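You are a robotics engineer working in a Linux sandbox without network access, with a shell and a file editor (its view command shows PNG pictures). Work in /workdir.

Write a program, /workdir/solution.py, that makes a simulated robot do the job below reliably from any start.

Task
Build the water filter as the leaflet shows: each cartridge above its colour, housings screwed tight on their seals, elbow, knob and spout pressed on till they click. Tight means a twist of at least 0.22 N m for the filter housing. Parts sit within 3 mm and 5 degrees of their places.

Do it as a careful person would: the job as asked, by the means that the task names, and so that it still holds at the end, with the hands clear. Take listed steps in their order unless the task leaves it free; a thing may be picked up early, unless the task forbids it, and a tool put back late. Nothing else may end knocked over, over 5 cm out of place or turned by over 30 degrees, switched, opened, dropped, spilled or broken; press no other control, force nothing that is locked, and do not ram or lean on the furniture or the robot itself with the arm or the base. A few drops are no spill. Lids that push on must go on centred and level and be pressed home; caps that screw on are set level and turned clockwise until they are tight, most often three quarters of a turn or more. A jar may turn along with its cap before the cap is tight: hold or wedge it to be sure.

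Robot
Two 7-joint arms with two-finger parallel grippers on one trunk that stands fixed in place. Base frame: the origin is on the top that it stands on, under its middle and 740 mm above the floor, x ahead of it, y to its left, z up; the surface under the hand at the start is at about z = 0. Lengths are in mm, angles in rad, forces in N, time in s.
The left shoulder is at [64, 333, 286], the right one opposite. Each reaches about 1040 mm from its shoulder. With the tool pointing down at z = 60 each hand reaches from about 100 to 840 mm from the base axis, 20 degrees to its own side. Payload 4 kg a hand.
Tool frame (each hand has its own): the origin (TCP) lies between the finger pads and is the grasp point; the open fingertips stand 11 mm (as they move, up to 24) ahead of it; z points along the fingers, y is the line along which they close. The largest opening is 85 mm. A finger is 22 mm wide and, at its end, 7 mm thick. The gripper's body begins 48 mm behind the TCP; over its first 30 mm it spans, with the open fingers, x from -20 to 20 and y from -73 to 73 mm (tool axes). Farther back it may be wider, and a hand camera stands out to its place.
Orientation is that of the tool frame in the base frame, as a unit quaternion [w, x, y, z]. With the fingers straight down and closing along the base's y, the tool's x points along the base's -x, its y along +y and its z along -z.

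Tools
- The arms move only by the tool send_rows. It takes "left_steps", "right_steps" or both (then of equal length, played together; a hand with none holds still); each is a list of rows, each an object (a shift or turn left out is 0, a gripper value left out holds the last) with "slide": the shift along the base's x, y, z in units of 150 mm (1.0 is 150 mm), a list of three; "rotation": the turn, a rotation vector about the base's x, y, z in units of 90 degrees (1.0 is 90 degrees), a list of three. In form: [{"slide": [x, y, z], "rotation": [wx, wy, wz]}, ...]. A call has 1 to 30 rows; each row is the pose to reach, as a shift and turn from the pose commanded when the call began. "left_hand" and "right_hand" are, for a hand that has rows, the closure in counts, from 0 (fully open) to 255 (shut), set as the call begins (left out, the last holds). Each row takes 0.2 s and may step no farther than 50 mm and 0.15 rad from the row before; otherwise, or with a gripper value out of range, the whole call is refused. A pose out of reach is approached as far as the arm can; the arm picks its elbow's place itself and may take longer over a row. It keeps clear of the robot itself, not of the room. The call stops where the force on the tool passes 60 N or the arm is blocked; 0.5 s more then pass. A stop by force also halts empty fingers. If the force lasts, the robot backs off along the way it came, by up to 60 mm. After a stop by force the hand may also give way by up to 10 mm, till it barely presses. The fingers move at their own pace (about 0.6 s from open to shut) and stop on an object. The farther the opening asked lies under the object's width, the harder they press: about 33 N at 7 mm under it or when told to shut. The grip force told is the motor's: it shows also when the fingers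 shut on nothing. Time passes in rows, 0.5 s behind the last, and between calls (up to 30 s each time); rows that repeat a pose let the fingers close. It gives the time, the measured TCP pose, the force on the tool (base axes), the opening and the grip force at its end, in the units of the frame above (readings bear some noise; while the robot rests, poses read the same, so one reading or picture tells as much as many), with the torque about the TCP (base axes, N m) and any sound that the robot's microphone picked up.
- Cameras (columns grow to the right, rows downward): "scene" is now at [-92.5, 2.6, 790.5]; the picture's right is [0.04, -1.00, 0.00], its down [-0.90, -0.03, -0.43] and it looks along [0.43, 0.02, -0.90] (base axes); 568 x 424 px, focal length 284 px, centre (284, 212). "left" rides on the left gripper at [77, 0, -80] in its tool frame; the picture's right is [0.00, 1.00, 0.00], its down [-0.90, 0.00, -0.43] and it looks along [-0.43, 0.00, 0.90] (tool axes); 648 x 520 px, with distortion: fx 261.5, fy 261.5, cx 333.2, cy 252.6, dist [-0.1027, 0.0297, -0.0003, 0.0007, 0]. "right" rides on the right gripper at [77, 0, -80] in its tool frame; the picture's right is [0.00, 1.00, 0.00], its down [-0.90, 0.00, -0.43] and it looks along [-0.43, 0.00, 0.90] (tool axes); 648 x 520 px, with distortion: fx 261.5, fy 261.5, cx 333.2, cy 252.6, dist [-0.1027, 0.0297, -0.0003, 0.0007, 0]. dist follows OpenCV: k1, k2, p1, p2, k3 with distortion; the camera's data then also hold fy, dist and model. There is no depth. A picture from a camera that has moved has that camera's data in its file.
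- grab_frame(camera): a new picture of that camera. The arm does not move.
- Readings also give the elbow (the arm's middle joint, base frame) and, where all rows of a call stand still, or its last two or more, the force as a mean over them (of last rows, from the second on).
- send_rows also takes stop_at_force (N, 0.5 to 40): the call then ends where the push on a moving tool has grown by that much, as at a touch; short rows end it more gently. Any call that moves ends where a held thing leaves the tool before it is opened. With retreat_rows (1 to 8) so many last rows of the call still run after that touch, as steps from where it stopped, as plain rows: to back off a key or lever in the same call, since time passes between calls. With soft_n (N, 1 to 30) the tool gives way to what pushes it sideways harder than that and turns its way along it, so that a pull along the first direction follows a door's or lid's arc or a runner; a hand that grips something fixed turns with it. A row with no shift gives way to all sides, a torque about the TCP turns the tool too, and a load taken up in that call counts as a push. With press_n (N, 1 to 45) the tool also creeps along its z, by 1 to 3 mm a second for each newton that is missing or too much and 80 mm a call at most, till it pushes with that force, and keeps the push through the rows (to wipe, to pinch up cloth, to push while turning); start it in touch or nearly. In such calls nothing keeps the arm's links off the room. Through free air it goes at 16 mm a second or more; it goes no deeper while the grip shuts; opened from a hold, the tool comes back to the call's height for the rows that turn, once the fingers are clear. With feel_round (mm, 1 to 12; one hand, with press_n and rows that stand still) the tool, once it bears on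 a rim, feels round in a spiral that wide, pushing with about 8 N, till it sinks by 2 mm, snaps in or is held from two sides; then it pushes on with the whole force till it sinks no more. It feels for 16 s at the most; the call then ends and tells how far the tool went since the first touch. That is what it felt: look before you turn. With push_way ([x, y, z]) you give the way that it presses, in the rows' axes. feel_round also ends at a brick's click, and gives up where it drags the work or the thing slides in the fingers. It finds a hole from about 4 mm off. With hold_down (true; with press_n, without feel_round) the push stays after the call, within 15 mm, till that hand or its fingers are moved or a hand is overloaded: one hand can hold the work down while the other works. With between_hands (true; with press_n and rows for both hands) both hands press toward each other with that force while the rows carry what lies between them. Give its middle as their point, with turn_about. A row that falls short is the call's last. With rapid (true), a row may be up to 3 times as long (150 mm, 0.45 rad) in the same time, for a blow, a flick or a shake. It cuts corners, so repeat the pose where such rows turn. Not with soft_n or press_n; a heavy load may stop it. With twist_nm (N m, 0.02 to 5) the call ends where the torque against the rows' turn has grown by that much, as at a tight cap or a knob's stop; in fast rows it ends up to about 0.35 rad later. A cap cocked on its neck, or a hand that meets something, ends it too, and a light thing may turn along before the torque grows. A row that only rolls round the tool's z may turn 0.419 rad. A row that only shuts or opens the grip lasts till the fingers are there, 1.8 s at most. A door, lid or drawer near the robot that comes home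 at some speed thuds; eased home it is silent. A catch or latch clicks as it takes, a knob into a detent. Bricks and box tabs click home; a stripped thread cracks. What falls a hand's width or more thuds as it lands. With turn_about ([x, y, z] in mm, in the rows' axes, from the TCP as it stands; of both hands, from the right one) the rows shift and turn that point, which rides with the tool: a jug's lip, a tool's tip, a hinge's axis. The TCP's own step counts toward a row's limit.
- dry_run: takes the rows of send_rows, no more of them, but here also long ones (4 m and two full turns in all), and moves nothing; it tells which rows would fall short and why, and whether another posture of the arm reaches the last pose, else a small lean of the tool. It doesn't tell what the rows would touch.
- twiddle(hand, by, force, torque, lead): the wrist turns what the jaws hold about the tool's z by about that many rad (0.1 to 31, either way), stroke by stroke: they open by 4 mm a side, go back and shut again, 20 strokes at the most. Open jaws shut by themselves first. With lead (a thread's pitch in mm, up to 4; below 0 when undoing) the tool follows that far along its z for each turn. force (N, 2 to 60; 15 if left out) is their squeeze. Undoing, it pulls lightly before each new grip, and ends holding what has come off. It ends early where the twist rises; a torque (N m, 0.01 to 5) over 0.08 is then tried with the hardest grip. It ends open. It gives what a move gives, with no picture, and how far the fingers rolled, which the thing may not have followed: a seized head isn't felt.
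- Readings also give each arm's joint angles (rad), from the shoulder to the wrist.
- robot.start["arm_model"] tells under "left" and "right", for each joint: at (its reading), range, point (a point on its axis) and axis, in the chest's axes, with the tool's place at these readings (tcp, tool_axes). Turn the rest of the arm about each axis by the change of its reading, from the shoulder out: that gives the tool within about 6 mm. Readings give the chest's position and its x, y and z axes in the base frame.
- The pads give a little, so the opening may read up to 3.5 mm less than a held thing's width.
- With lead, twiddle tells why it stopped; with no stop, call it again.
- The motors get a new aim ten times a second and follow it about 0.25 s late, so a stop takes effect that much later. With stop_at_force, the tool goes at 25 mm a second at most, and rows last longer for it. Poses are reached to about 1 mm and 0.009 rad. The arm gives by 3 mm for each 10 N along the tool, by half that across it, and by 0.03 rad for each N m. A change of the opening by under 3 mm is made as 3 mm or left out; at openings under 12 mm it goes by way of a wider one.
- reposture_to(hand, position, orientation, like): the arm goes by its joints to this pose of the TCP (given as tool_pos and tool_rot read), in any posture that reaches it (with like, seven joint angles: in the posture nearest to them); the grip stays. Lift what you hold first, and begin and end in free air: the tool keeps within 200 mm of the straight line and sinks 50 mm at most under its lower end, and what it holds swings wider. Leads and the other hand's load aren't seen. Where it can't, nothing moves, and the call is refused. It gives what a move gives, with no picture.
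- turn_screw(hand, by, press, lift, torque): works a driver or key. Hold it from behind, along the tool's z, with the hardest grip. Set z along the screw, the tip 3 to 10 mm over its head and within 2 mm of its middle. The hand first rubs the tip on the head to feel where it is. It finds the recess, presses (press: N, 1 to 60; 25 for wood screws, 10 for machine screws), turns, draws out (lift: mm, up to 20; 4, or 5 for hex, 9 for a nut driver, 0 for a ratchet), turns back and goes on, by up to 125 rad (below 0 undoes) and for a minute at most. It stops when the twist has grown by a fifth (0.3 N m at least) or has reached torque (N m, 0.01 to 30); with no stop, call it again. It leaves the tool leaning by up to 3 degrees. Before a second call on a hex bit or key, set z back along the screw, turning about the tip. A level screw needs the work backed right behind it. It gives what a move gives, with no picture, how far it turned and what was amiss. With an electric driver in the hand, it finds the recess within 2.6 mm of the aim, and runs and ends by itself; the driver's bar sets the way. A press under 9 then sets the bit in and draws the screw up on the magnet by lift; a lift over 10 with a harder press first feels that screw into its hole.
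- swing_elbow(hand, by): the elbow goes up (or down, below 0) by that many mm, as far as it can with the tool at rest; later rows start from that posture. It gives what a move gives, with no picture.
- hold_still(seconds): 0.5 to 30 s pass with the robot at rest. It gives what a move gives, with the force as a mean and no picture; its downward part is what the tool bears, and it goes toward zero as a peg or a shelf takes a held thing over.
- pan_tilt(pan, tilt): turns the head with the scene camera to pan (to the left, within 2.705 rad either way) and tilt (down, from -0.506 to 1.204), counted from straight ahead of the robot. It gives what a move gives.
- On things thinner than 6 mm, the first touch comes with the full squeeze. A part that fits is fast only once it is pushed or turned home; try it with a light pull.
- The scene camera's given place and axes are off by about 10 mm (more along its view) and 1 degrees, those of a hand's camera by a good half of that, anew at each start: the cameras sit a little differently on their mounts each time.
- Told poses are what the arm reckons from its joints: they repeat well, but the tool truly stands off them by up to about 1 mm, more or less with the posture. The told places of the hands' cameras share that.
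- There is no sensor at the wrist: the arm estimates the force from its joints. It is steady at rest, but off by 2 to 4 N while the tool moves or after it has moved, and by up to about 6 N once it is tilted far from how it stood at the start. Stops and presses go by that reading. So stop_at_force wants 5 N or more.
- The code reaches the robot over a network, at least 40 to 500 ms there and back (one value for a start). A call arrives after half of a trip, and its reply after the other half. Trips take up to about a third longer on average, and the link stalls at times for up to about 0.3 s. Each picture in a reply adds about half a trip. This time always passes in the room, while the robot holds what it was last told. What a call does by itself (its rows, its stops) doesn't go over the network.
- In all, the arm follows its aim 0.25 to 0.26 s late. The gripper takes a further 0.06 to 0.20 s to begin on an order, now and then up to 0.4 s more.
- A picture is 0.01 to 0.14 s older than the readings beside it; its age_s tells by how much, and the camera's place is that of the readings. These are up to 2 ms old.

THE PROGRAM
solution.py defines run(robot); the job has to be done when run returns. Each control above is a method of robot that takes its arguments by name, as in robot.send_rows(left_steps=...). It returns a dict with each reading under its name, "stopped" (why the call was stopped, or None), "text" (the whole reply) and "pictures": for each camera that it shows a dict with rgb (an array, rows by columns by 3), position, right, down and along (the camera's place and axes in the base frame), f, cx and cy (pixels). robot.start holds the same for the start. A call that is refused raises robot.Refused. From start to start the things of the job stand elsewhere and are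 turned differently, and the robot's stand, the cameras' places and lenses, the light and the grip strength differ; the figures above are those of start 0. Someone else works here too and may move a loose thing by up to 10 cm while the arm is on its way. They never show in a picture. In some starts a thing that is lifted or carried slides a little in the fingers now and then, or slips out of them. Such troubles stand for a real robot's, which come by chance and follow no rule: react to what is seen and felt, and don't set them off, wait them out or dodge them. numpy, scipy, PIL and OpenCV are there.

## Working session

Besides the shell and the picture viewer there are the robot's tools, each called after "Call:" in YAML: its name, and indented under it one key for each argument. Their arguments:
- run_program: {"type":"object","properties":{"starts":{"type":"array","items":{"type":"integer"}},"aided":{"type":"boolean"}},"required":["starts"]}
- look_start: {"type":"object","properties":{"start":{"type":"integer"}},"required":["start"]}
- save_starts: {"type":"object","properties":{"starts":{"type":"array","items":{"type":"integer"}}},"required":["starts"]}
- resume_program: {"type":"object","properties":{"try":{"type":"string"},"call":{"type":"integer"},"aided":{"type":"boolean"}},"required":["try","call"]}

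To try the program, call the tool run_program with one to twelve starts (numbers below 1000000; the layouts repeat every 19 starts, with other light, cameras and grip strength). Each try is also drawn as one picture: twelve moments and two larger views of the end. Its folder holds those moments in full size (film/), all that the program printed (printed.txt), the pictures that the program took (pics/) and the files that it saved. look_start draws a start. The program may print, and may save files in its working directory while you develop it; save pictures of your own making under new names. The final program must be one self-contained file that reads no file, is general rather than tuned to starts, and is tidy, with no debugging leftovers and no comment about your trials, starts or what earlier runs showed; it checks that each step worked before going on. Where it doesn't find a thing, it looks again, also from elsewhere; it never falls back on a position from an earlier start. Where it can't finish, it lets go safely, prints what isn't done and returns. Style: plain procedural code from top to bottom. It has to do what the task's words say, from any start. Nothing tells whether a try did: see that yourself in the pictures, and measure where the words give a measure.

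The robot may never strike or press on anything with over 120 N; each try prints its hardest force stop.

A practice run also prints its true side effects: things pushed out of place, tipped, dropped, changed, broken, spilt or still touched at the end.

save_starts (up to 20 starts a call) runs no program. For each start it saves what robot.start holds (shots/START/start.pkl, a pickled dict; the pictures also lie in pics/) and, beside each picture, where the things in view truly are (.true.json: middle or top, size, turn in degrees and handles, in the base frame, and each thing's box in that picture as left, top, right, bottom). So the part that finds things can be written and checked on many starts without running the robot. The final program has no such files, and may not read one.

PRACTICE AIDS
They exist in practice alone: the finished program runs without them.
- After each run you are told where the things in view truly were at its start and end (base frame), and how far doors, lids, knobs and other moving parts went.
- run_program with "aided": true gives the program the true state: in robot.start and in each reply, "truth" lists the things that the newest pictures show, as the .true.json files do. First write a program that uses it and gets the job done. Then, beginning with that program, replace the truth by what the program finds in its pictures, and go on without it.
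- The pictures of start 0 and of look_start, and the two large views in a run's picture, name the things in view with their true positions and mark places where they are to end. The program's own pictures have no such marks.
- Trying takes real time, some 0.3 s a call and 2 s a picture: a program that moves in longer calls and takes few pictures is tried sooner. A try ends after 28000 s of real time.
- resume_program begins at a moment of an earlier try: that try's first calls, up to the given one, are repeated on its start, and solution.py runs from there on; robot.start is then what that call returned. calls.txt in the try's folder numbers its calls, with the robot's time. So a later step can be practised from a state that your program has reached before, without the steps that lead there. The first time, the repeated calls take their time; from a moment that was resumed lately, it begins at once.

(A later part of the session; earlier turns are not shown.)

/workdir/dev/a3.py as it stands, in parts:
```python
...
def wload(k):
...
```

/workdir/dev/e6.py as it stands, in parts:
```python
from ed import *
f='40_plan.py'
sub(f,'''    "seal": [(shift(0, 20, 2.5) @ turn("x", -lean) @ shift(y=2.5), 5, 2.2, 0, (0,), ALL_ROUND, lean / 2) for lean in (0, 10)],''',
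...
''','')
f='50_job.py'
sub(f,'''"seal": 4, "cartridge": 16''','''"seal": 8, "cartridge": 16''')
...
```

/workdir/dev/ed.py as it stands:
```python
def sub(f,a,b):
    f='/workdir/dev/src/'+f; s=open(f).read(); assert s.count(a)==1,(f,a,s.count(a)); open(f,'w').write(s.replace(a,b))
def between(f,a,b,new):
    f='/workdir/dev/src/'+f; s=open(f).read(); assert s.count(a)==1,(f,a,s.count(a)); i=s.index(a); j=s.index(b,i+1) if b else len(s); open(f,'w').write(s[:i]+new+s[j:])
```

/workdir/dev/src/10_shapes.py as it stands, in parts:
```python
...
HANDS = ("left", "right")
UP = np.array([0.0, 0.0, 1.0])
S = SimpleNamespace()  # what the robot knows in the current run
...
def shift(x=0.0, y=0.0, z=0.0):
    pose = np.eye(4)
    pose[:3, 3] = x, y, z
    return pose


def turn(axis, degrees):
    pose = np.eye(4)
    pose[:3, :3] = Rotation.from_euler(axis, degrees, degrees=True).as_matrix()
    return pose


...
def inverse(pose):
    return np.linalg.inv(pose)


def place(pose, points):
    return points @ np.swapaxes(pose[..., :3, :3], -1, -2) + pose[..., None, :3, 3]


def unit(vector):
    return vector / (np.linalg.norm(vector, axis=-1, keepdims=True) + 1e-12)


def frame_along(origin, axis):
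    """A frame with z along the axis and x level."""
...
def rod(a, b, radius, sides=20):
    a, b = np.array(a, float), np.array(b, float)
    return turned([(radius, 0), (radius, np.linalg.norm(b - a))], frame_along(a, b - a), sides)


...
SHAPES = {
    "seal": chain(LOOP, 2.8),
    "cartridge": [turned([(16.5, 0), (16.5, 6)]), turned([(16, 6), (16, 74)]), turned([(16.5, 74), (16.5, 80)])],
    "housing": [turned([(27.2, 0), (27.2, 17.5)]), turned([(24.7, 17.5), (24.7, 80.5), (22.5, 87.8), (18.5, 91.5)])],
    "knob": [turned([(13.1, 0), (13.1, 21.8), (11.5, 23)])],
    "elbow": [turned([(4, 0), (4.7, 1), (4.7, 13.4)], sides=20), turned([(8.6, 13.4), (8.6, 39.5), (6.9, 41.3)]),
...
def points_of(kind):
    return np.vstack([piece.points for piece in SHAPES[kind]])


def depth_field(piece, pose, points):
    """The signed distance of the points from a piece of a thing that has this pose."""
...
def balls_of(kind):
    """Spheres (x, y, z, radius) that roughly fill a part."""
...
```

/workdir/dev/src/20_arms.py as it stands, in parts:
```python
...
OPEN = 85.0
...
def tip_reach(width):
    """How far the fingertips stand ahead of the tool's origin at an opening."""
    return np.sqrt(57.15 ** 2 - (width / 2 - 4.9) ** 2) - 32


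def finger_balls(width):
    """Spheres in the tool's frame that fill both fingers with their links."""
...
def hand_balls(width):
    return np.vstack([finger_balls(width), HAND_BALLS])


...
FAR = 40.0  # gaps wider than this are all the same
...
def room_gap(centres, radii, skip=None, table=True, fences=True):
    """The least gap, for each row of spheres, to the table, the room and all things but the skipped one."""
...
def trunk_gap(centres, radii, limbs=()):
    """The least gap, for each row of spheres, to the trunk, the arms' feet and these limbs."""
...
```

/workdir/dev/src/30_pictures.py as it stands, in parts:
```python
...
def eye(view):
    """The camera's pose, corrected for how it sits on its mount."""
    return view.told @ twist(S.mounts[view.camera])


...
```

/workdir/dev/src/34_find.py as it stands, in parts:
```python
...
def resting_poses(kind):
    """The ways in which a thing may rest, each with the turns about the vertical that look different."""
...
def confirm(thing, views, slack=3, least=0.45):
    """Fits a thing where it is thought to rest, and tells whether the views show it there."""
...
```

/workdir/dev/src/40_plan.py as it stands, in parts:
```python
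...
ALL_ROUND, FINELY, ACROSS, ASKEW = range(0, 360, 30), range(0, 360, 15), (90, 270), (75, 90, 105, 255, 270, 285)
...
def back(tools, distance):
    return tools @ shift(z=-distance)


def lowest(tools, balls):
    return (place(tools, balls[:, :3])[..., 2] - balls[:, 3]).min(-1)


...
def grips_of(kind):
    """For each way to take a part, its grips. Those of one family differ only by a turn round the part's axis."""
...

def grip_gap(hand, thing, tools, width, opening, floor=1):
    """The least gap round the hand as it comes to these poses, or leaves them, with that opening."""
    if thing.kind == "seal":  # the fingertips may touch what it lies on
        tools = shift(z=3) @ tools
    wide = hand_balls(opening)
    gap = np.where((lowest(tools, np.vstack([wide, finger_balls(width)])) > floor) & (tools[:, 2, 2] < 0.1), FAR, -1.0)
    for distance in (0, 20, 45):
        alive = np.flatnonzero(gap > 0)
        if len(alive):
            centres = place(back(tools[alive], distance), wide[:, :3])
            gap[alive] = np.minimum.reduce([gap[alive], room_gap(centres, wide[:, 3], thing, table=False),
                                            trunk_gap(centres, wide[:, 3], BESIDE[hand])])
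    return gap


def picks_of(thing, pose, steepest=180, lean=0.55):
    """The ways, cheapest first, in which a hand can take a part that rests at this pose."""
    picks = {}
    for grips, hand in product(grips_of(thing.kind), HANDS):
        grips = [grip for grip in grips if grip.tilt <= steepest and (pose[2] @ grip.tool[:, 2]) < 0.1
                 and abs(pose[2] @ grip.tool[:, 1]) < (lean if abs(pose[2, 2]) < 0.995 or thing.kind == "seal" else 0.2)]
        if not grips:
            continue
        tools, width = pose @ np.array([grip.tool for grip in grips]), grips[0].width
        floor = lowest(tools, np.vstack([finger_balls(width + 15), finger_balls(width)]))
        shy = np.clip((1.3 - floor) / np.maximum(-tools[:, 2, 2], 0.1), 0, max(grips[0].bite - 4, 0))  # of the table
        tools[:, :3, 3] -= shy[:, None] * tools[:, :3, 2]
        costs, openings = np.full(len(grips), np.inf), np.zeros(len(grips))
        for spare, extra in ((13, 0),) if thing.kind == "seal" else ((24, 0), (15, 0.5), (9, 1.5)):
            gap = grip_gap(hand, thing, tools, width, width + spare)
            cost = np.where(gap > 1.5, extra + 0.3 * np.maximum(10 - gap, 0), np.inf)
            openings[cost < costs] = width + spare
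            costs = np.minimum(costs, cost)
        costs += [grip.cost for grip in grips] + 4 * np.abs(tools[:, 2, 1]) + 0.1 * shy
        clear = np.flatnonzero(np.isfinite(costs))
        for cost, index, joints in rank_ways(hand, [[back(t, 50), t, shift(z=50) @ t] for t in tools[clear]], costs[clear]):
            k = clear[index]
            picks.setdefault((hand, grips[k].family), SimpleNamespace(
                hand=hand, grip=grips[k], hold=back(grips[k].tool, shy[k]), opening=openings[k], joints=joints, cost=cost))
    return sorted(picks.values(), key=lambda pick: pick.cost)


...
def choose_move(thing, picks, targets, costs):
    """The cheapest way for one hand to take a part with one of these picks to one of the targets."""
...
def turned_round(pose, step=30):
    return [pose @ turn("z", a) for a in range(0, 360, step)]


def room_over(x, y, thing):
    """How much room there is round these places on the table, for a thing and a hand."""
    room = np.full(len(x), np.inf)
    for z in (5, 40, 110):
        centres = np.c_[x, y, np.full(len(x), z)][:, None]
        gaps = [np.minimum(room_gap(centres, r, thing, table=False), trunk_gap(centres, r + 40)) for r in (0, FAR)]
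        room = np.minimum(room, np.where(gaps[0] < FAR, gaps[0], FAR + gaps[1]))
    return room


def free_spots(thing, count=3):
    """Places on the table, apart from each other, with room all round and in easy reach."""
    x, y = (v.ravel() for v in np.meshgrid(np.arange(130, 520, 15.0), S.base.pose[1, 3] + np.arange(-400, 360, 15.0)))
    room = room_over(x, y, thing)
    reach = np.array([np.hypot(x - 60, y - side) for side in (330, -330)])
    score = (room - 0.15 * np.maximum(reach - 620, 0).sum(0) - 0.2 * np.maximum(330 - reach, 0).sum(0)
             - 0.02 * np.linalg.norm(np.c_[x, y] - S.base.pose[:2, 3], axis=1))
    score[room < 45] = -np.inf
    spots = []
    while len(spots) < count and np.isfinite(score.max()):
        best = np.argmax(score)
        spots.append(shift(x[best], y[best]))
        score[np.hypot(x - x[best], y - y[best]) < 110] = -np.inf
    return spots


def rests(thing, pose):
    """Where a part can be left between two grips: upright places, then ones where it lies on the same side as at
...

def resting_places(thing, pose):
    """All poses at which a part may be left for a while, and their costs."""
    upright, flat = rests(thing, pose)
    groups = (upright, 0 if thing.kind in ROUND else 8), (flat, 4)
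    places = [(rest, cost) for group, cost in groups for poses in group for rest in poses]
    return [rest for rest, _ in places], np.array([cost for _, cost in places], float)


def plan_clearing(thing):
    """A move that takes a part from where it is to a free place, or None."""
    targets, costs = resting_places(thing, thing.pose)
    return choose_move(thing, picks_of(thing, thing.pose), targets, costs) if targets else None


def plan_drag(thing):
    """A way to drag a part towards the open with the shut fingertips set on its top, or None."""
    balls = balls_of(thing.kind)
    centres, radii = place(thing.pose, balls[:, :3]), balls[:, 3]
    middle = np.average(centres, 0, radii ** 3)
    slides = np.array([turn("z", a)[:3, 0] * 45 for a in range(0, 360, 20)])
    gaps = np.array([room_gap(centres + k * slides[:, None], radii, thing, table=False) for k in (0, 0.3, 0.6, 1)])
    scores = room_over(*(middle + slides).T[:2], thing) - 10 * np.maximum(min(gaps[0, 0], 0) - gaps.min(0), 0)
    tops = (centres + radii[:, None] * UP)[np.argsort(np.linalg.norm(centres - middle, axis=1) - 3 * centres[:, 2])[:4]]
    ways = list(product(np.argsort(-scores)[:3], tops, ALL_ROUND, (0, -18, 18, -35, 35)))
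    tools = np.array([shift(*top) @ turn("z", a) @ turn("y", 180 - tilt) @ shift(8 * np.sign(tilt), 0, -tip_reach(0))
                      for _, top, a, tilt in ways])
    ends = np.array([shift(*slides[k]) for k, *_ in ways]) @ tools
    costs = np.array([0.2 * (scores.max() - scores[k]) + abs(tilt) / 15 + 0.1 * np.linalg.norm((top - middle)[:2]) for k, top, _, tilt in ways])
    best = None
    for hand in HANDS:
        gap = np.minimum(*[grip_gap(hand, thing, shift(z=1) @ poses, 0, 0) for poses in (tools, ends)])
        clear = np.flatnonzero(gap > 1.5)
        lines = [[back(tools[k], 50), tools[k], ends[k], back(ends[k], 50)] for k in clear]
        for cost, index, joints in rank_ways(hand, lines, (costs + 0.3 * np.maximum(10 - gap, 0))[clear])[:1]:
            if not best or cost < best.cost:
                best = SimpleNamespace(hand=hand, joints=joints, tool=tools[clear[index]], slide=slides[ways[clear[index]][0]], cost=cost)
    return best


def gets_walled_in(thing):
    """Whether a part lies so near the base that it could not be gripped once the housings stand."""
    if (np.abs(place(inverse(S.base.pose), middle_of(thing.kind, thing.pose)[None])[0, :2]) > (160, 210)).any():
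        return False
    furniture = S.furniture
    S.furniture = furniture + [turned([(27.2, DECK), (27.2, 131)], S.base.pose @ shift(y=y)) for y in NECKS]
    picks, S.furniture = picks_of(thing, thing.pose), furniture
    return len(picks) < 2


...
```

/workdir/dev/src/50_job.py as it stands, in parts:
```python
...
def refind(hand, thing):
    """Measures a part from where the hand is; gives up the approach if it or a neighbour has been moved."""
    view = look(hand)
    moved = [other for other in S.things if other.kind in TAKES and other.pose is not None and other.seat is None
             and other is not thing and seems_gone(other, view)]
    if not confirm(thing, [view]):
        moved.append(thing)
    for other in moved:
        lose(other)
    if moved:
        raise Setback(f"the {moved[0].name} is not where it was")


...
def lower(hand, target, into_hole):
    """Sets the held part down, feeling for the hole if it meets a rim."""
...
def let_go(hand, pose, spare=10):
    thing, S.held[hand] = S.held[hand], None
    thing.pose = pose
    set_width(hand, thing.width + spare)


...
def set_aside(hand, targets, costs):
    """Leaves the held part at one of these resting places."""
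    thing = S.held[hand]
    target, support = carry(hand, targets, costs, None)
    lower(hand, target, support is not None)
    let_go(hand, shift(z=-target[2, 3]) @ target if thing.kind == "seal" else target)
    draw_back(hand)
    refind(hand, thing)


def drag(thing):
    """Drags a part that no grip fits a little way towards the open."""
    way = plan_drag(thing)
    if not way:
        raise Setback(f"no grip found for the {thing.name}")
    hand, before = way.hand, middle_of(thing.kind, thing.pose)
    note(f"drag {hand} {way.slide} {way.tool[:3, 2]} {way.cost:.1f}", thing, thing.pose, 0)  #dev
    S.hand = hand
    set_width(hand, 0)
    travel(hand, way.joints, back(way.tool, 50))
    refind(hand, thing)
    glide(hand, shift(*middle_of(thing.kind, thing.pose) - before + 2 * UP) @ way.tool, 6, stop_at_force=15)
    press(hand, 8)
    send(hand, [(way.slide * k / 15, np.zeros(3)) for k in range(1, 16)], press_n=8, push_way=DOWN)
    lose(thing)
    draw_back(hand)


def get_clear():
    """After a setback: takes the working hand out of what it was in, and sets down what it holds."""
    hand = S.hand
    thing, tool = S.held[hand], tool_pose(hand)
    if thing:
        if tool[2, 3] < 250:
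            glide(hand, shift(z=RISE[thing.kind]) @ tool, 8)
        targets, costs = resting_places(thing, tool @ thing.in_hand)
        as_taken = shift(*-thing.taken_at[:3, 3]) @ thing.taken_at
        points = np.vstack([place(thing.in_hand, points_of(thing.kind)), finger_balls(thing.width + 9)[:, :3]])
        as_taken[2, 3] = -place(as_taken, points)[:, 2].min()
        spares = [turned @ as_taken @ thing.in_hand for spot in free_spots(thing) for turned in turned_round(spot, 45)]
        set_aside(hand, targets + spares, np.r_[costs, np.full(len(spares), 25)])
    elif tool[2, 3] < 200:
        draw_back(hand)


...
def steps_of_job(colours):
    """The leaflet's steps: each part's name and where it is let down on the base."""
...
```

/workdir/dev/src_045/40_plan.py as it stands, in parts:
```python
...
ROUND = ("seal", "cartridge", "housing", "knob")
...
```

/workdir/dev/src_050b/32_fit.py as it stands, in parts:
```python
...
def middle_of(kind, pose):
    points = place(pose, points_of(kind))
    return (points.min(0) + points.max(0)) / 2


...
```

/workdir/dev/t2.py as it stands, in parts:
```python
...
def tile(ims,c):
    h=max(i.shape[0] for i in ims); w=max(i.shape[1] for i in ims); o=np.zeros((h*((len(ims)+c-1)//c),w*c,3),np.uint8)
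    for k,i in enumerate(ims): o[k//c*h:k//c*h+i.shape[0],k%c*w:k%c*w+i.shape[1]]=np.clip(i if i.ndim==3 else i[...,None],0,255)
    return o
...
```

```bash
cd /workdir/runs/051_start12; grep -v "guess\|confirm [^e]" dbg.txt | cut -c1-200; cat printed.txt
```

```text
   0 p000 1616.5 picks 0 elbow 0.00 at 429.5,357.3,8.8 tilt 90.3 yaw 7.7 | err -0.5,0.3,0.8 true tilt 90 yaw 8.0
   0 p000 1616.5 drag left [ 22.5  -38.97   0.  ] [-0.15 -0.27 -0.95] 2.9 elbow 0.00 at 429.5,357.3,8.8 tilt 90.3 yaw 7.7 | err -0.5,0.3,0.8 true tilt 90 yaw 8.0
   1 p000 1629.0   send_rows left {'left_hand': 255} p [516.8, 300.0, 239.7] F [-0.4, 0.5, 0.9] w 0.0   
   5 p005 1633.5 confirm elbow 0.75 at 429.8,357.3,9.0 tilt 90.1 yaw 10.2 | err -0.2,0.3,1.0 true tilt 90 yaw 8.0
   7 p005 1639.0   send_rows left {'press_n': 8} p [434.8, 358.3, 38.7] F [-1.3, 0.7, 7.7] w 0.0   
   8 p005 1642.7   send_rows left {'press_n': 8} p [456.6, 319.7, 32.9] F [-1.6, 0.1, 1.1] w 0.0   
  39 p039 1688.0 taken 1.53 True elbow 0.92 at 434.6,331.7,21.0 tilt 179.2 yaw 19.9 | err 0.6,0.7,-0.0 true tilt 180 yaw -70.0
  39 p039 1688.0 refound elbow 1.00 at 434.6,331.7,21.0 tilt 179.2 yaw 19.9 | err 0.6,0.7,-0.0 true tilt 180 yaw -70.0
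  39 p039 1688.0 picks 0 elbow 0.00 at 434.6,331.7,21.0 tilt 179.2 yaw 19.9 | err 0.6,0.7,-0.0 true tilt 180 yaw -70.0
  39 p039 1688.0 drag left [ 22.5  -38.97   0.  ] [-0.  0. -1.] 0.9 elbow 0.00 at 434.6,331.7,21.0 tilt 179.2 yaw 19.9 | err 0.6,0.7,-0.0 true tilt 180 yaw -70.0
  40 p039 1713.2   send_rows left {'left_hand': 255} p [449.3, 388.8, 239.7] F [-2.1, -0.1, -0.2] w 0.0   
  45 p045 1719.4 confirm elbow 0.84 at 434.3,331.4,21.3 tilt 179.2 yaw 20.6 | err 0.3,0.4,0.3 true tilt 180 yaw -70.0
  47 p045 1724.9   send_rows left {'press_n': 8} p [425.9, 328.6, 66.0] F [-2.6, 0.1, 8.5] w 0.0   
  48 p045 1728.6   send_rows left {'press_n': 8} p [448.1, 290.1, 54.4] F [-0.9, 0.2, 0.6] w 0.0   
  80 p080 1777.1 taken 1.65 False elbow 0.95 at 446.4,311.5,8.4 tilt 90.2 yaw 25.1 | err 0.4,0.5,0.4 true tilt 90 yaw -155.0
  80 p080 1777.1 refound elbow 0.00 at 446.4,311.5,8.4 tilt 90.2 yaw 25.1 | err 0.4,0.5,0.4 true tilt 90 yaw -155.0
  80 p080 1777.1 picks 2 elbow 0.00 at 446.4,311.5,8.4 tilt 90.2 yaw 25.1 | err 0.4,0.5,0.4 true tilt 90 yaw -155.0
  80 p080 1777.1 drag left [ 22.5  -38.97   0.  ] [-0. -0. -1.] 1.8 elbow 0.00 at 446.4,311.5,8.4 tilt 90.2 yaw 25.1 | err 0.4,0.5,0.4 true tilt 90 yaw -155.0
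  81 p080 1791.6   send_rows left {'left_hand': 255} p [453.8, 364.5, 240.0] F [-0.9, 1.2, 1.0] w 0.0   
  86 p086 1797.9 confirm elbow 0.90 at 446.0,311.4,8.6 tilt 90.4 yaw 25.2 | err 0.0,0.4,0.6 true tilt 90 yaw -155.0
  88 p086 1803.4   send_rows left {'press_n': 8} p [437.1, 318.9, 41.4] F [-3.7, 0.4, 8.2] w 0.0   
  89 p086 1807.1   send_rows left {'press_n': 8} p [458.9, 280.2, 29.8] F [-0.8, 1.0, 0.5] w 0.0   
 121 p121 1855.3 taken 1.64 False elbow 0.93 at 446.6,310.7,8.5 tilt 90.3 yaw 21.9 | err 0.6,0.7,0.5 true tilt 90 yaw -158.0
 121 p121 1855.3 refound elbow 0.00 at 446.6,310.7,8.5 tilt 90.3 yaw 21.9 | err 0.6,0.7,0.5 true tilt 90 yaw -158.0
 121 p121 1855.3 picks 2 elbow 0.00 at 446.6,310.7,8.5 tilt 90.3 yaw 21.9 | err 0.6,0.7,0.5 true tilt 90 yaw -158.0
```

```bash
cd /workdir/dev; cat > /tmp/e.py <<'E'
from ed import *
f='40_plan.py'
between(f,'def plan_drag(thing):','def gets_walled_in','')
between('50_job.py','def drag(thing):','def get_clear():','')
between(f,'def room_over(x, y, thing):','    reach = np.array([np.hypot','''def free_spots(thing, count=3):
    """Places on the table, apart from each other, with room all round and in easy reach."""
    x, y = (v.ravel() for v in np.meshgrid(np.arange(130, 520, 15.0), S.base.pose[1, 3] + np.arange(-400, 360, 15.0)))
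    room = np.full(len(x), np.inf)
    for z in (5, 40, 110):
        centres = np.c_[x, y, np.full(len(x), z)][:, None]
        gaps = [np.minimum(room_gap(centres, r, thing, table=False), trunk_gap(centres, r + 40)) for r in (0, FAR)]
        room = np.minimum(room, np.where(gaps[0] < FAR, gaps[0], FAR + gaps[1]))
''')
sub(f,'def grip_gap(hand','''def odd_grips(kind, pose):
    """Like grips_of, for a part that is hemmed in at this pose: pinches of any piece of it, anywhere and at any slant."""
    pinches = [(frame_along(place(pose @ piece.pose, z * UP[None])[0], (pose @ piece.pose)[:3, 2]), 2 * piece.half[0])
               for piece in SHAPES[kind] if piece.half[1] > 3.5
               for z in np.arange(-(piece.half[1] // 9), piece.half[1] // 9 + 1) * 7]
    angles = np.array(list(product(FINELY, range(0, 181, 15), (0, 180))))
    turns = np.tile(np.eye(4), (len(angles), 1, 1))
    turns[:, :3, :3] = Rotation.from_euler("ZYZ", angles, degrees=True).as_matrix()
    ways = [(frame @ turns, width) for frame, width in pinches]
    if kind == "cartridge":  # end to end
        ways.append((pose @ shift(z=40) @ turn("x", 90) @ np.array([turn("y", a) for a in FINELY]), 80))
    lists = []
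    for frames, width in ways:
        frames, balls = frames[(frames[:, 2, 2] < -0.2) & (np.abs(frames[:, 2, 1]) < 0.55)], hand_balls(width + 3)
        tools = np.vstack([inverse(pose) @ frames @ shift(aside, 0, 7 - tip_reach(width)) for aside in (0, -7, 7)])
        centres = np.hstack([place(back(tools, distance), balls[:, :3]) for distance in (0, 15)])
        gaps = np.min([(depth_field(piece, np.eye(4), centres) - np.tile(balls[:, 3], 2)).min(1) for piece in SHAPES[kind]], 0)
        lists.append([SimpleNamespace(tool=tools[k], width=width, bite=7, tilt=180, family=(len(lists), k % 3),
                                      cost=2 * (k >= len(frames)) + 20 / width + 2 * (pose[2] @ tools[k, :, 2]) + 2)
                      for k in np.flatnonzero(gaps > 0)])
    return lists


def grip_gap(hand''')
sub(f,'''def picks_of(thing, pose, steepest=180, lean=0.55):''','''def picks_of(thing, pose, steepest=180, lean=0.55, odd=False):''')
sub(f,"product(grips_of(thing.kind), HANDS)","product(odd_grips(thing.kind, pose) if odd else grips_of(thing.kind), HANDS)")
sub(f,'''        floor = lowest(tools, np.vstack([finger_balls(width + 15), finger_balls(width)]))''','''        floor = lowest(tools, np.vstack([finger_balls(min(width + 15, OPEN)), finger_balls(width)]))''')
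sub(f,'''        for spare, extra in ((13, 0),) if thing.kind == "seal" else ((24, 0), (15, 0.5), (9, 1.5)):
            gap = grip_gap(hand, thing, tools, width, width + spare)
            cost = np.where(gap > 1.5, extra + 0.3 * np.maximum(10 - gap, 0), np.inf)
            openings[cost < costs] = width + spare
''','''        for spare, extra in ((13, 0),) if thing.kind == "seal" else ((24, 0), (15, 0.5), (9, 1.5), (6, 4))[odd:3 + odd]:
            gap = grip_gap(hand, thing, tools, width, width + spare)
            cost = np.where(gap > 1.5, extra + 0.3 * np.maximum(10 - gap, 0), np.inf)
            openings[cost < costs] = width + spare
''')
sub(f,"    wide = hand_balls(opening)\n","    wide = hand_balls(min(opening, OPEN))\n")
sub(f,"        clear = np.flatnonzero(np.isfinite(costs))\n","        clear = np.argsort(costs)[:min(np.isfinite(costs).sum(), 30 if odd else len(costs))]\n")
between(f,'def resting_places(thing','def gets_walled_in','''def resting_places(thing, pose):
    """All poses at which a part may be left for a while, and their costs. As a last resort it is let down
    turned as it is at this pose, to settle as it will."""
    upright, flat = rests(thing, pose)
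    as_it_is = shift(*-middle_of(thing.kind, pose)[:2], -place(pose, points_of(thing.kind))[:, 2].min()) @ pose
    spares = [[turned @ as_it_is for turned in turned_round(shift(z=z) @ spot, 45)] for z in (0, 9) for spot in free_spots(thing)]
    groups = (upright, 0 if thing.kind in ROUND else 8), (flat, 4), (spares[:len(spares) // 2], 20), (spares[len(spares) // 2:], 26)
    places = [(rest, cost) for group, cost in groups for poses in group for rest in poses]
    return [rest for rest, _ in places], np.array([cost for _, cost in places], float)


def plan_clearing(thing):
    """A move that takes a part from where it is to a free place, or None."""
    targets, costs = resting_places(thing, thing.pose)
    for odd in (False, True) if targets else ():
        move = choose_move(thing, picks_of(thing, thing.pose, odd=odd)[:12], targets, costs)
        if move:
            return move
    return None


''')
f='50_job.py'
between(f,'''        targets, costs = resting_places(thing, tool @ thing.in_hand)''','''    elif tool[2, 3] < 200''','''        set_aside(hand, *resting_places(thing, thing.taken_at @ thing.in_hand))
''')
sub(f,'''    if not confirm(thing, [view]):
        moved.append(thing)
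''','''    before = middle_of(thing.kind, thing.pose)
    if not confirm(thing, [view]):
        moved.append(thing)
    ray = unit(before - eye(view)[:3, 3])
    along = (middle_of(thing.kind, thing.pose) - before) @ ray
    if ray[2] > -0.67 and abs(along) < 5:  # a low view tells little of how far off the part is
        thing.pose = shift(*-along * ray) @ thing.pose
''')
sub(f,'''    lower(hand, target, support is not None)
    let_go(hand, shift(z=-target''','''    try:
        lower(hand, target, support is not None)
    except Setback:
        S.furniture.append(rod(target[:3, 3] * [1, 1, 0], target[:3, 3] + 10 * UP, 25))  # something unseen stands there
        raise
    let_go(hand, shift(z=-target''')
E
PYTHONPATH=. python /tmp/e.py; cat > c23.py <<'E'
# hemmed-in parts: is there a clearing move?
exec(open('a3.py').read().split("if __name__")[0])
rng=np.random.default_rng(int(sys.argv[1]))
for kind in sys.argv[2:]:
  res=[]
  for trial in range(10):
    k=int(rng.integers(19)); wload(k); done=False
    for name,pl in steps_of_job(['white','black','orange']):
        p=[p for p in S.things if p.name==name and p.seat is None][0]
        if p.kind==kind: break
        p.pose=S.base.pose@pl@shift(z={'seal':-18,'housing':-6}.get(p.kind,0)); p.seat=pl
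    rs=resting_poses(kind); rest=rs[-1][0] if kind!='seal' else rs[0][0]; rest=rs[rng.integers(len(rs))][0] if kind in('elbow','spout','knob') else rest
    a=rng.choice([90,270]) if trial%2 else rng.uniform(0,360); side=rng.choice([-1,1]); y=rng.uniform(-130,130)
    for x in np.arange(50,200,1.):
        pose=S.base.pose@shift(side*x,y)@turn('z',a)@rest; b=balls_of(kind)
        if room_gap(place(pose,points_of(kind))[None],0,p,table=False)[0]>0.5 and room_gap(place(pose,b[:,:3])[None],b[:,3]*.7,p,table=False)[0]>0: break
    p.pose=pose; t0=time.process_time(); n=len(picks_of(p,pose)); m=plan_clearing(p)
    res.append(f"{k}:x{side*x:.0f},a{a:.0f} n{n} "+(f"{m.cost:.0f}/w{m.pick.grip.width:.0f}/o{m.pick.opening:.0f}" if m else 'FAIL')+f' {time.process_time()-t0:.0f}s')
  print(kind,' | '.join(res),flush=True)
E
export OMP_NUM_THREADS=1; timeout 560 python c23.py 1 elbow knob cartridge > /tmp/o1 2>&1 & timeout 560 python c23.py 2 spout housing > /tmp/o2 2>&1; wait; cat /tmp/o1 /tmp/o2
```

```text
elbow 8:x-67,a342 n0 11/w9/o24 3s | 2:x71,a90 n0 FAIL 2s | 8:x-67,a198 n4 9/w34/o58 2s | 16:x71,a270 n2 11/w41/o65 2s | 8:x-68,a109 n0 FAIL 2s | 8:x71,a90 n0 FAIL 2s | 3:x74,a101 n0 FAIL 2s | 2:x71,a270 n0 FAIL 2s | 5:x57,a100 n0 8/w13/o28 4s | 3:x-162,a270 n1 11/w41/o65 2s
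knob 2:x58,a221 n0 FAIL 8s | 8:x58,a270 n0 FAIL 10s | 6:x58,a231 n0 FAIL 10s | 16:x-58,a90 n0 FAIL 3s | 15:x59,a271 n0 FAIL 3s | 10:x58,a90 n0 FAIL 3s | 16:x-148,a289 n4 6/w26/o50 3s | 3:x58,a270 n0 8/w26/o35 9s | 16:x-147,a99 n3 5/w26/o50 3s | 15:x58,a90 n0 FAIL 3s
cartridge 18:x-169,a77 n4 11/w33/o57 6s | 16:x62,a270 n0 7/w80/o95 11s | 18:x-193,a174 n6 9/w33/o57 4s | 16:x62,a270 n0 7/w80/o95 8s | 9:x89,a331 n6 8/w33/o57 3s | 8:x-62,a270 n0 7/w80/o95 13s | 12:x66,a277 n0 8/w80/o95 9s | 4:x-62,a90 n0 8/w80/o95 8s | 8:x-199,a135 n18 5/w33/o57 4s | 0:x62,a270 n0 7/w80/o95 12s
spout 15:x-182,a107 n26 10/w23/o47 4s | 15:x57,a270 n0 FAIL 9s | 13:x-194,a99 n29 8/w23/o47 4s | 5:x-199,a90 n46 7/w23/o47 4s | 12:x-183,a152 n12 11/w23/o47 3s | 12:x-170,a270 n2 11/w23/o47 2s | 7:x-181,a184 n36 9/w23/o47 4s | 16:x-164,a270 n0 11/w9/o24 9s | 4:x65,a250 n14 12/w23/o38 3s | 2:x-199,a90 n44 9/w23/o47 4s
housing 16:x94,a306 n12 4/w49/o73 4s | 12:x72,a270 n0 FAIL 13s | 8:x199,a158 n0 FAIL 5s | 8:x-72,a270 n0 FAIL 15s | 15:x81,a249 n0 8/w49/o58 21s | 6:x-160,a90 n20 5/w49/o73 4s | 9:x-177,a253 n22 5/w49/o73 7s | 5:x-167,a270 n20 5/w49/o73 4s | 15:x199,a351 n0 FAIL 5s | 11:x-176,a270 n8 10/w49/o73 9s
```

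```bash
cd /workdir; ls; ls dev dev/src; wc dev/src/*
```

```text
dev
pics
runs
shots
solution.py
start0
v.png
dev:
a1.py
a2.py
a3.py
a4.py
a5.py
a6.py
aid.py
b1.py
b2.py
ba1.py
c1.py
c10.py
c11.py
c12.py
c13.py
c14.py
c15.py
c16.py
c17.py
c2.py
c20.py
c21.py
c22.py
c23.py
c3.py
c4.py
c5.py
c6.py
c7.py
c8.py
c9.py
dbg.py
e1.py
e2.py
e3.py
e4.py
e5.py
e6.py
e7.py
ed.py
f0.py
f1.py
f2.py
f3.py
finds
fing.pkl
fing.py
k0.py
lib0.py
mk.sh
mont.py
o1.txt
o2.txt
resume.py
s1.py
s2.py
s3.py
sf.py
sf2.pkl
sf3.pkl
sf3.py
src
src_025
src_041
src_045
src_047
src_048
src_050b
survey_only.py
t1.py
t2.py
t3.py
tum.py
v0.py
worlds
wrap.py
x1.py
x2.py
x3.py
x4.py

dev/src:
10_shapes.py
20_arms.py
30_pictures.py
32_fit.py
34_find.py
36_survey.py
40_plan.py
50_job.py
   178    924   6871 dev/src/10_shapes.py
   411   2677  19602 dev/src/20_arms.py
    98    654   5292 dev/src/30_pictures.py
   216   1564  12212 dev/src/32_fit.py
   333   2387  18564 dev/src/34_find.py
   228   1385  10949 dev/src/36_survey.py
   248   2022  14733 dev/src/40_plan.py
   514   2851  22781 dev/src/50_job.py
  2226  14464 111004 total
```

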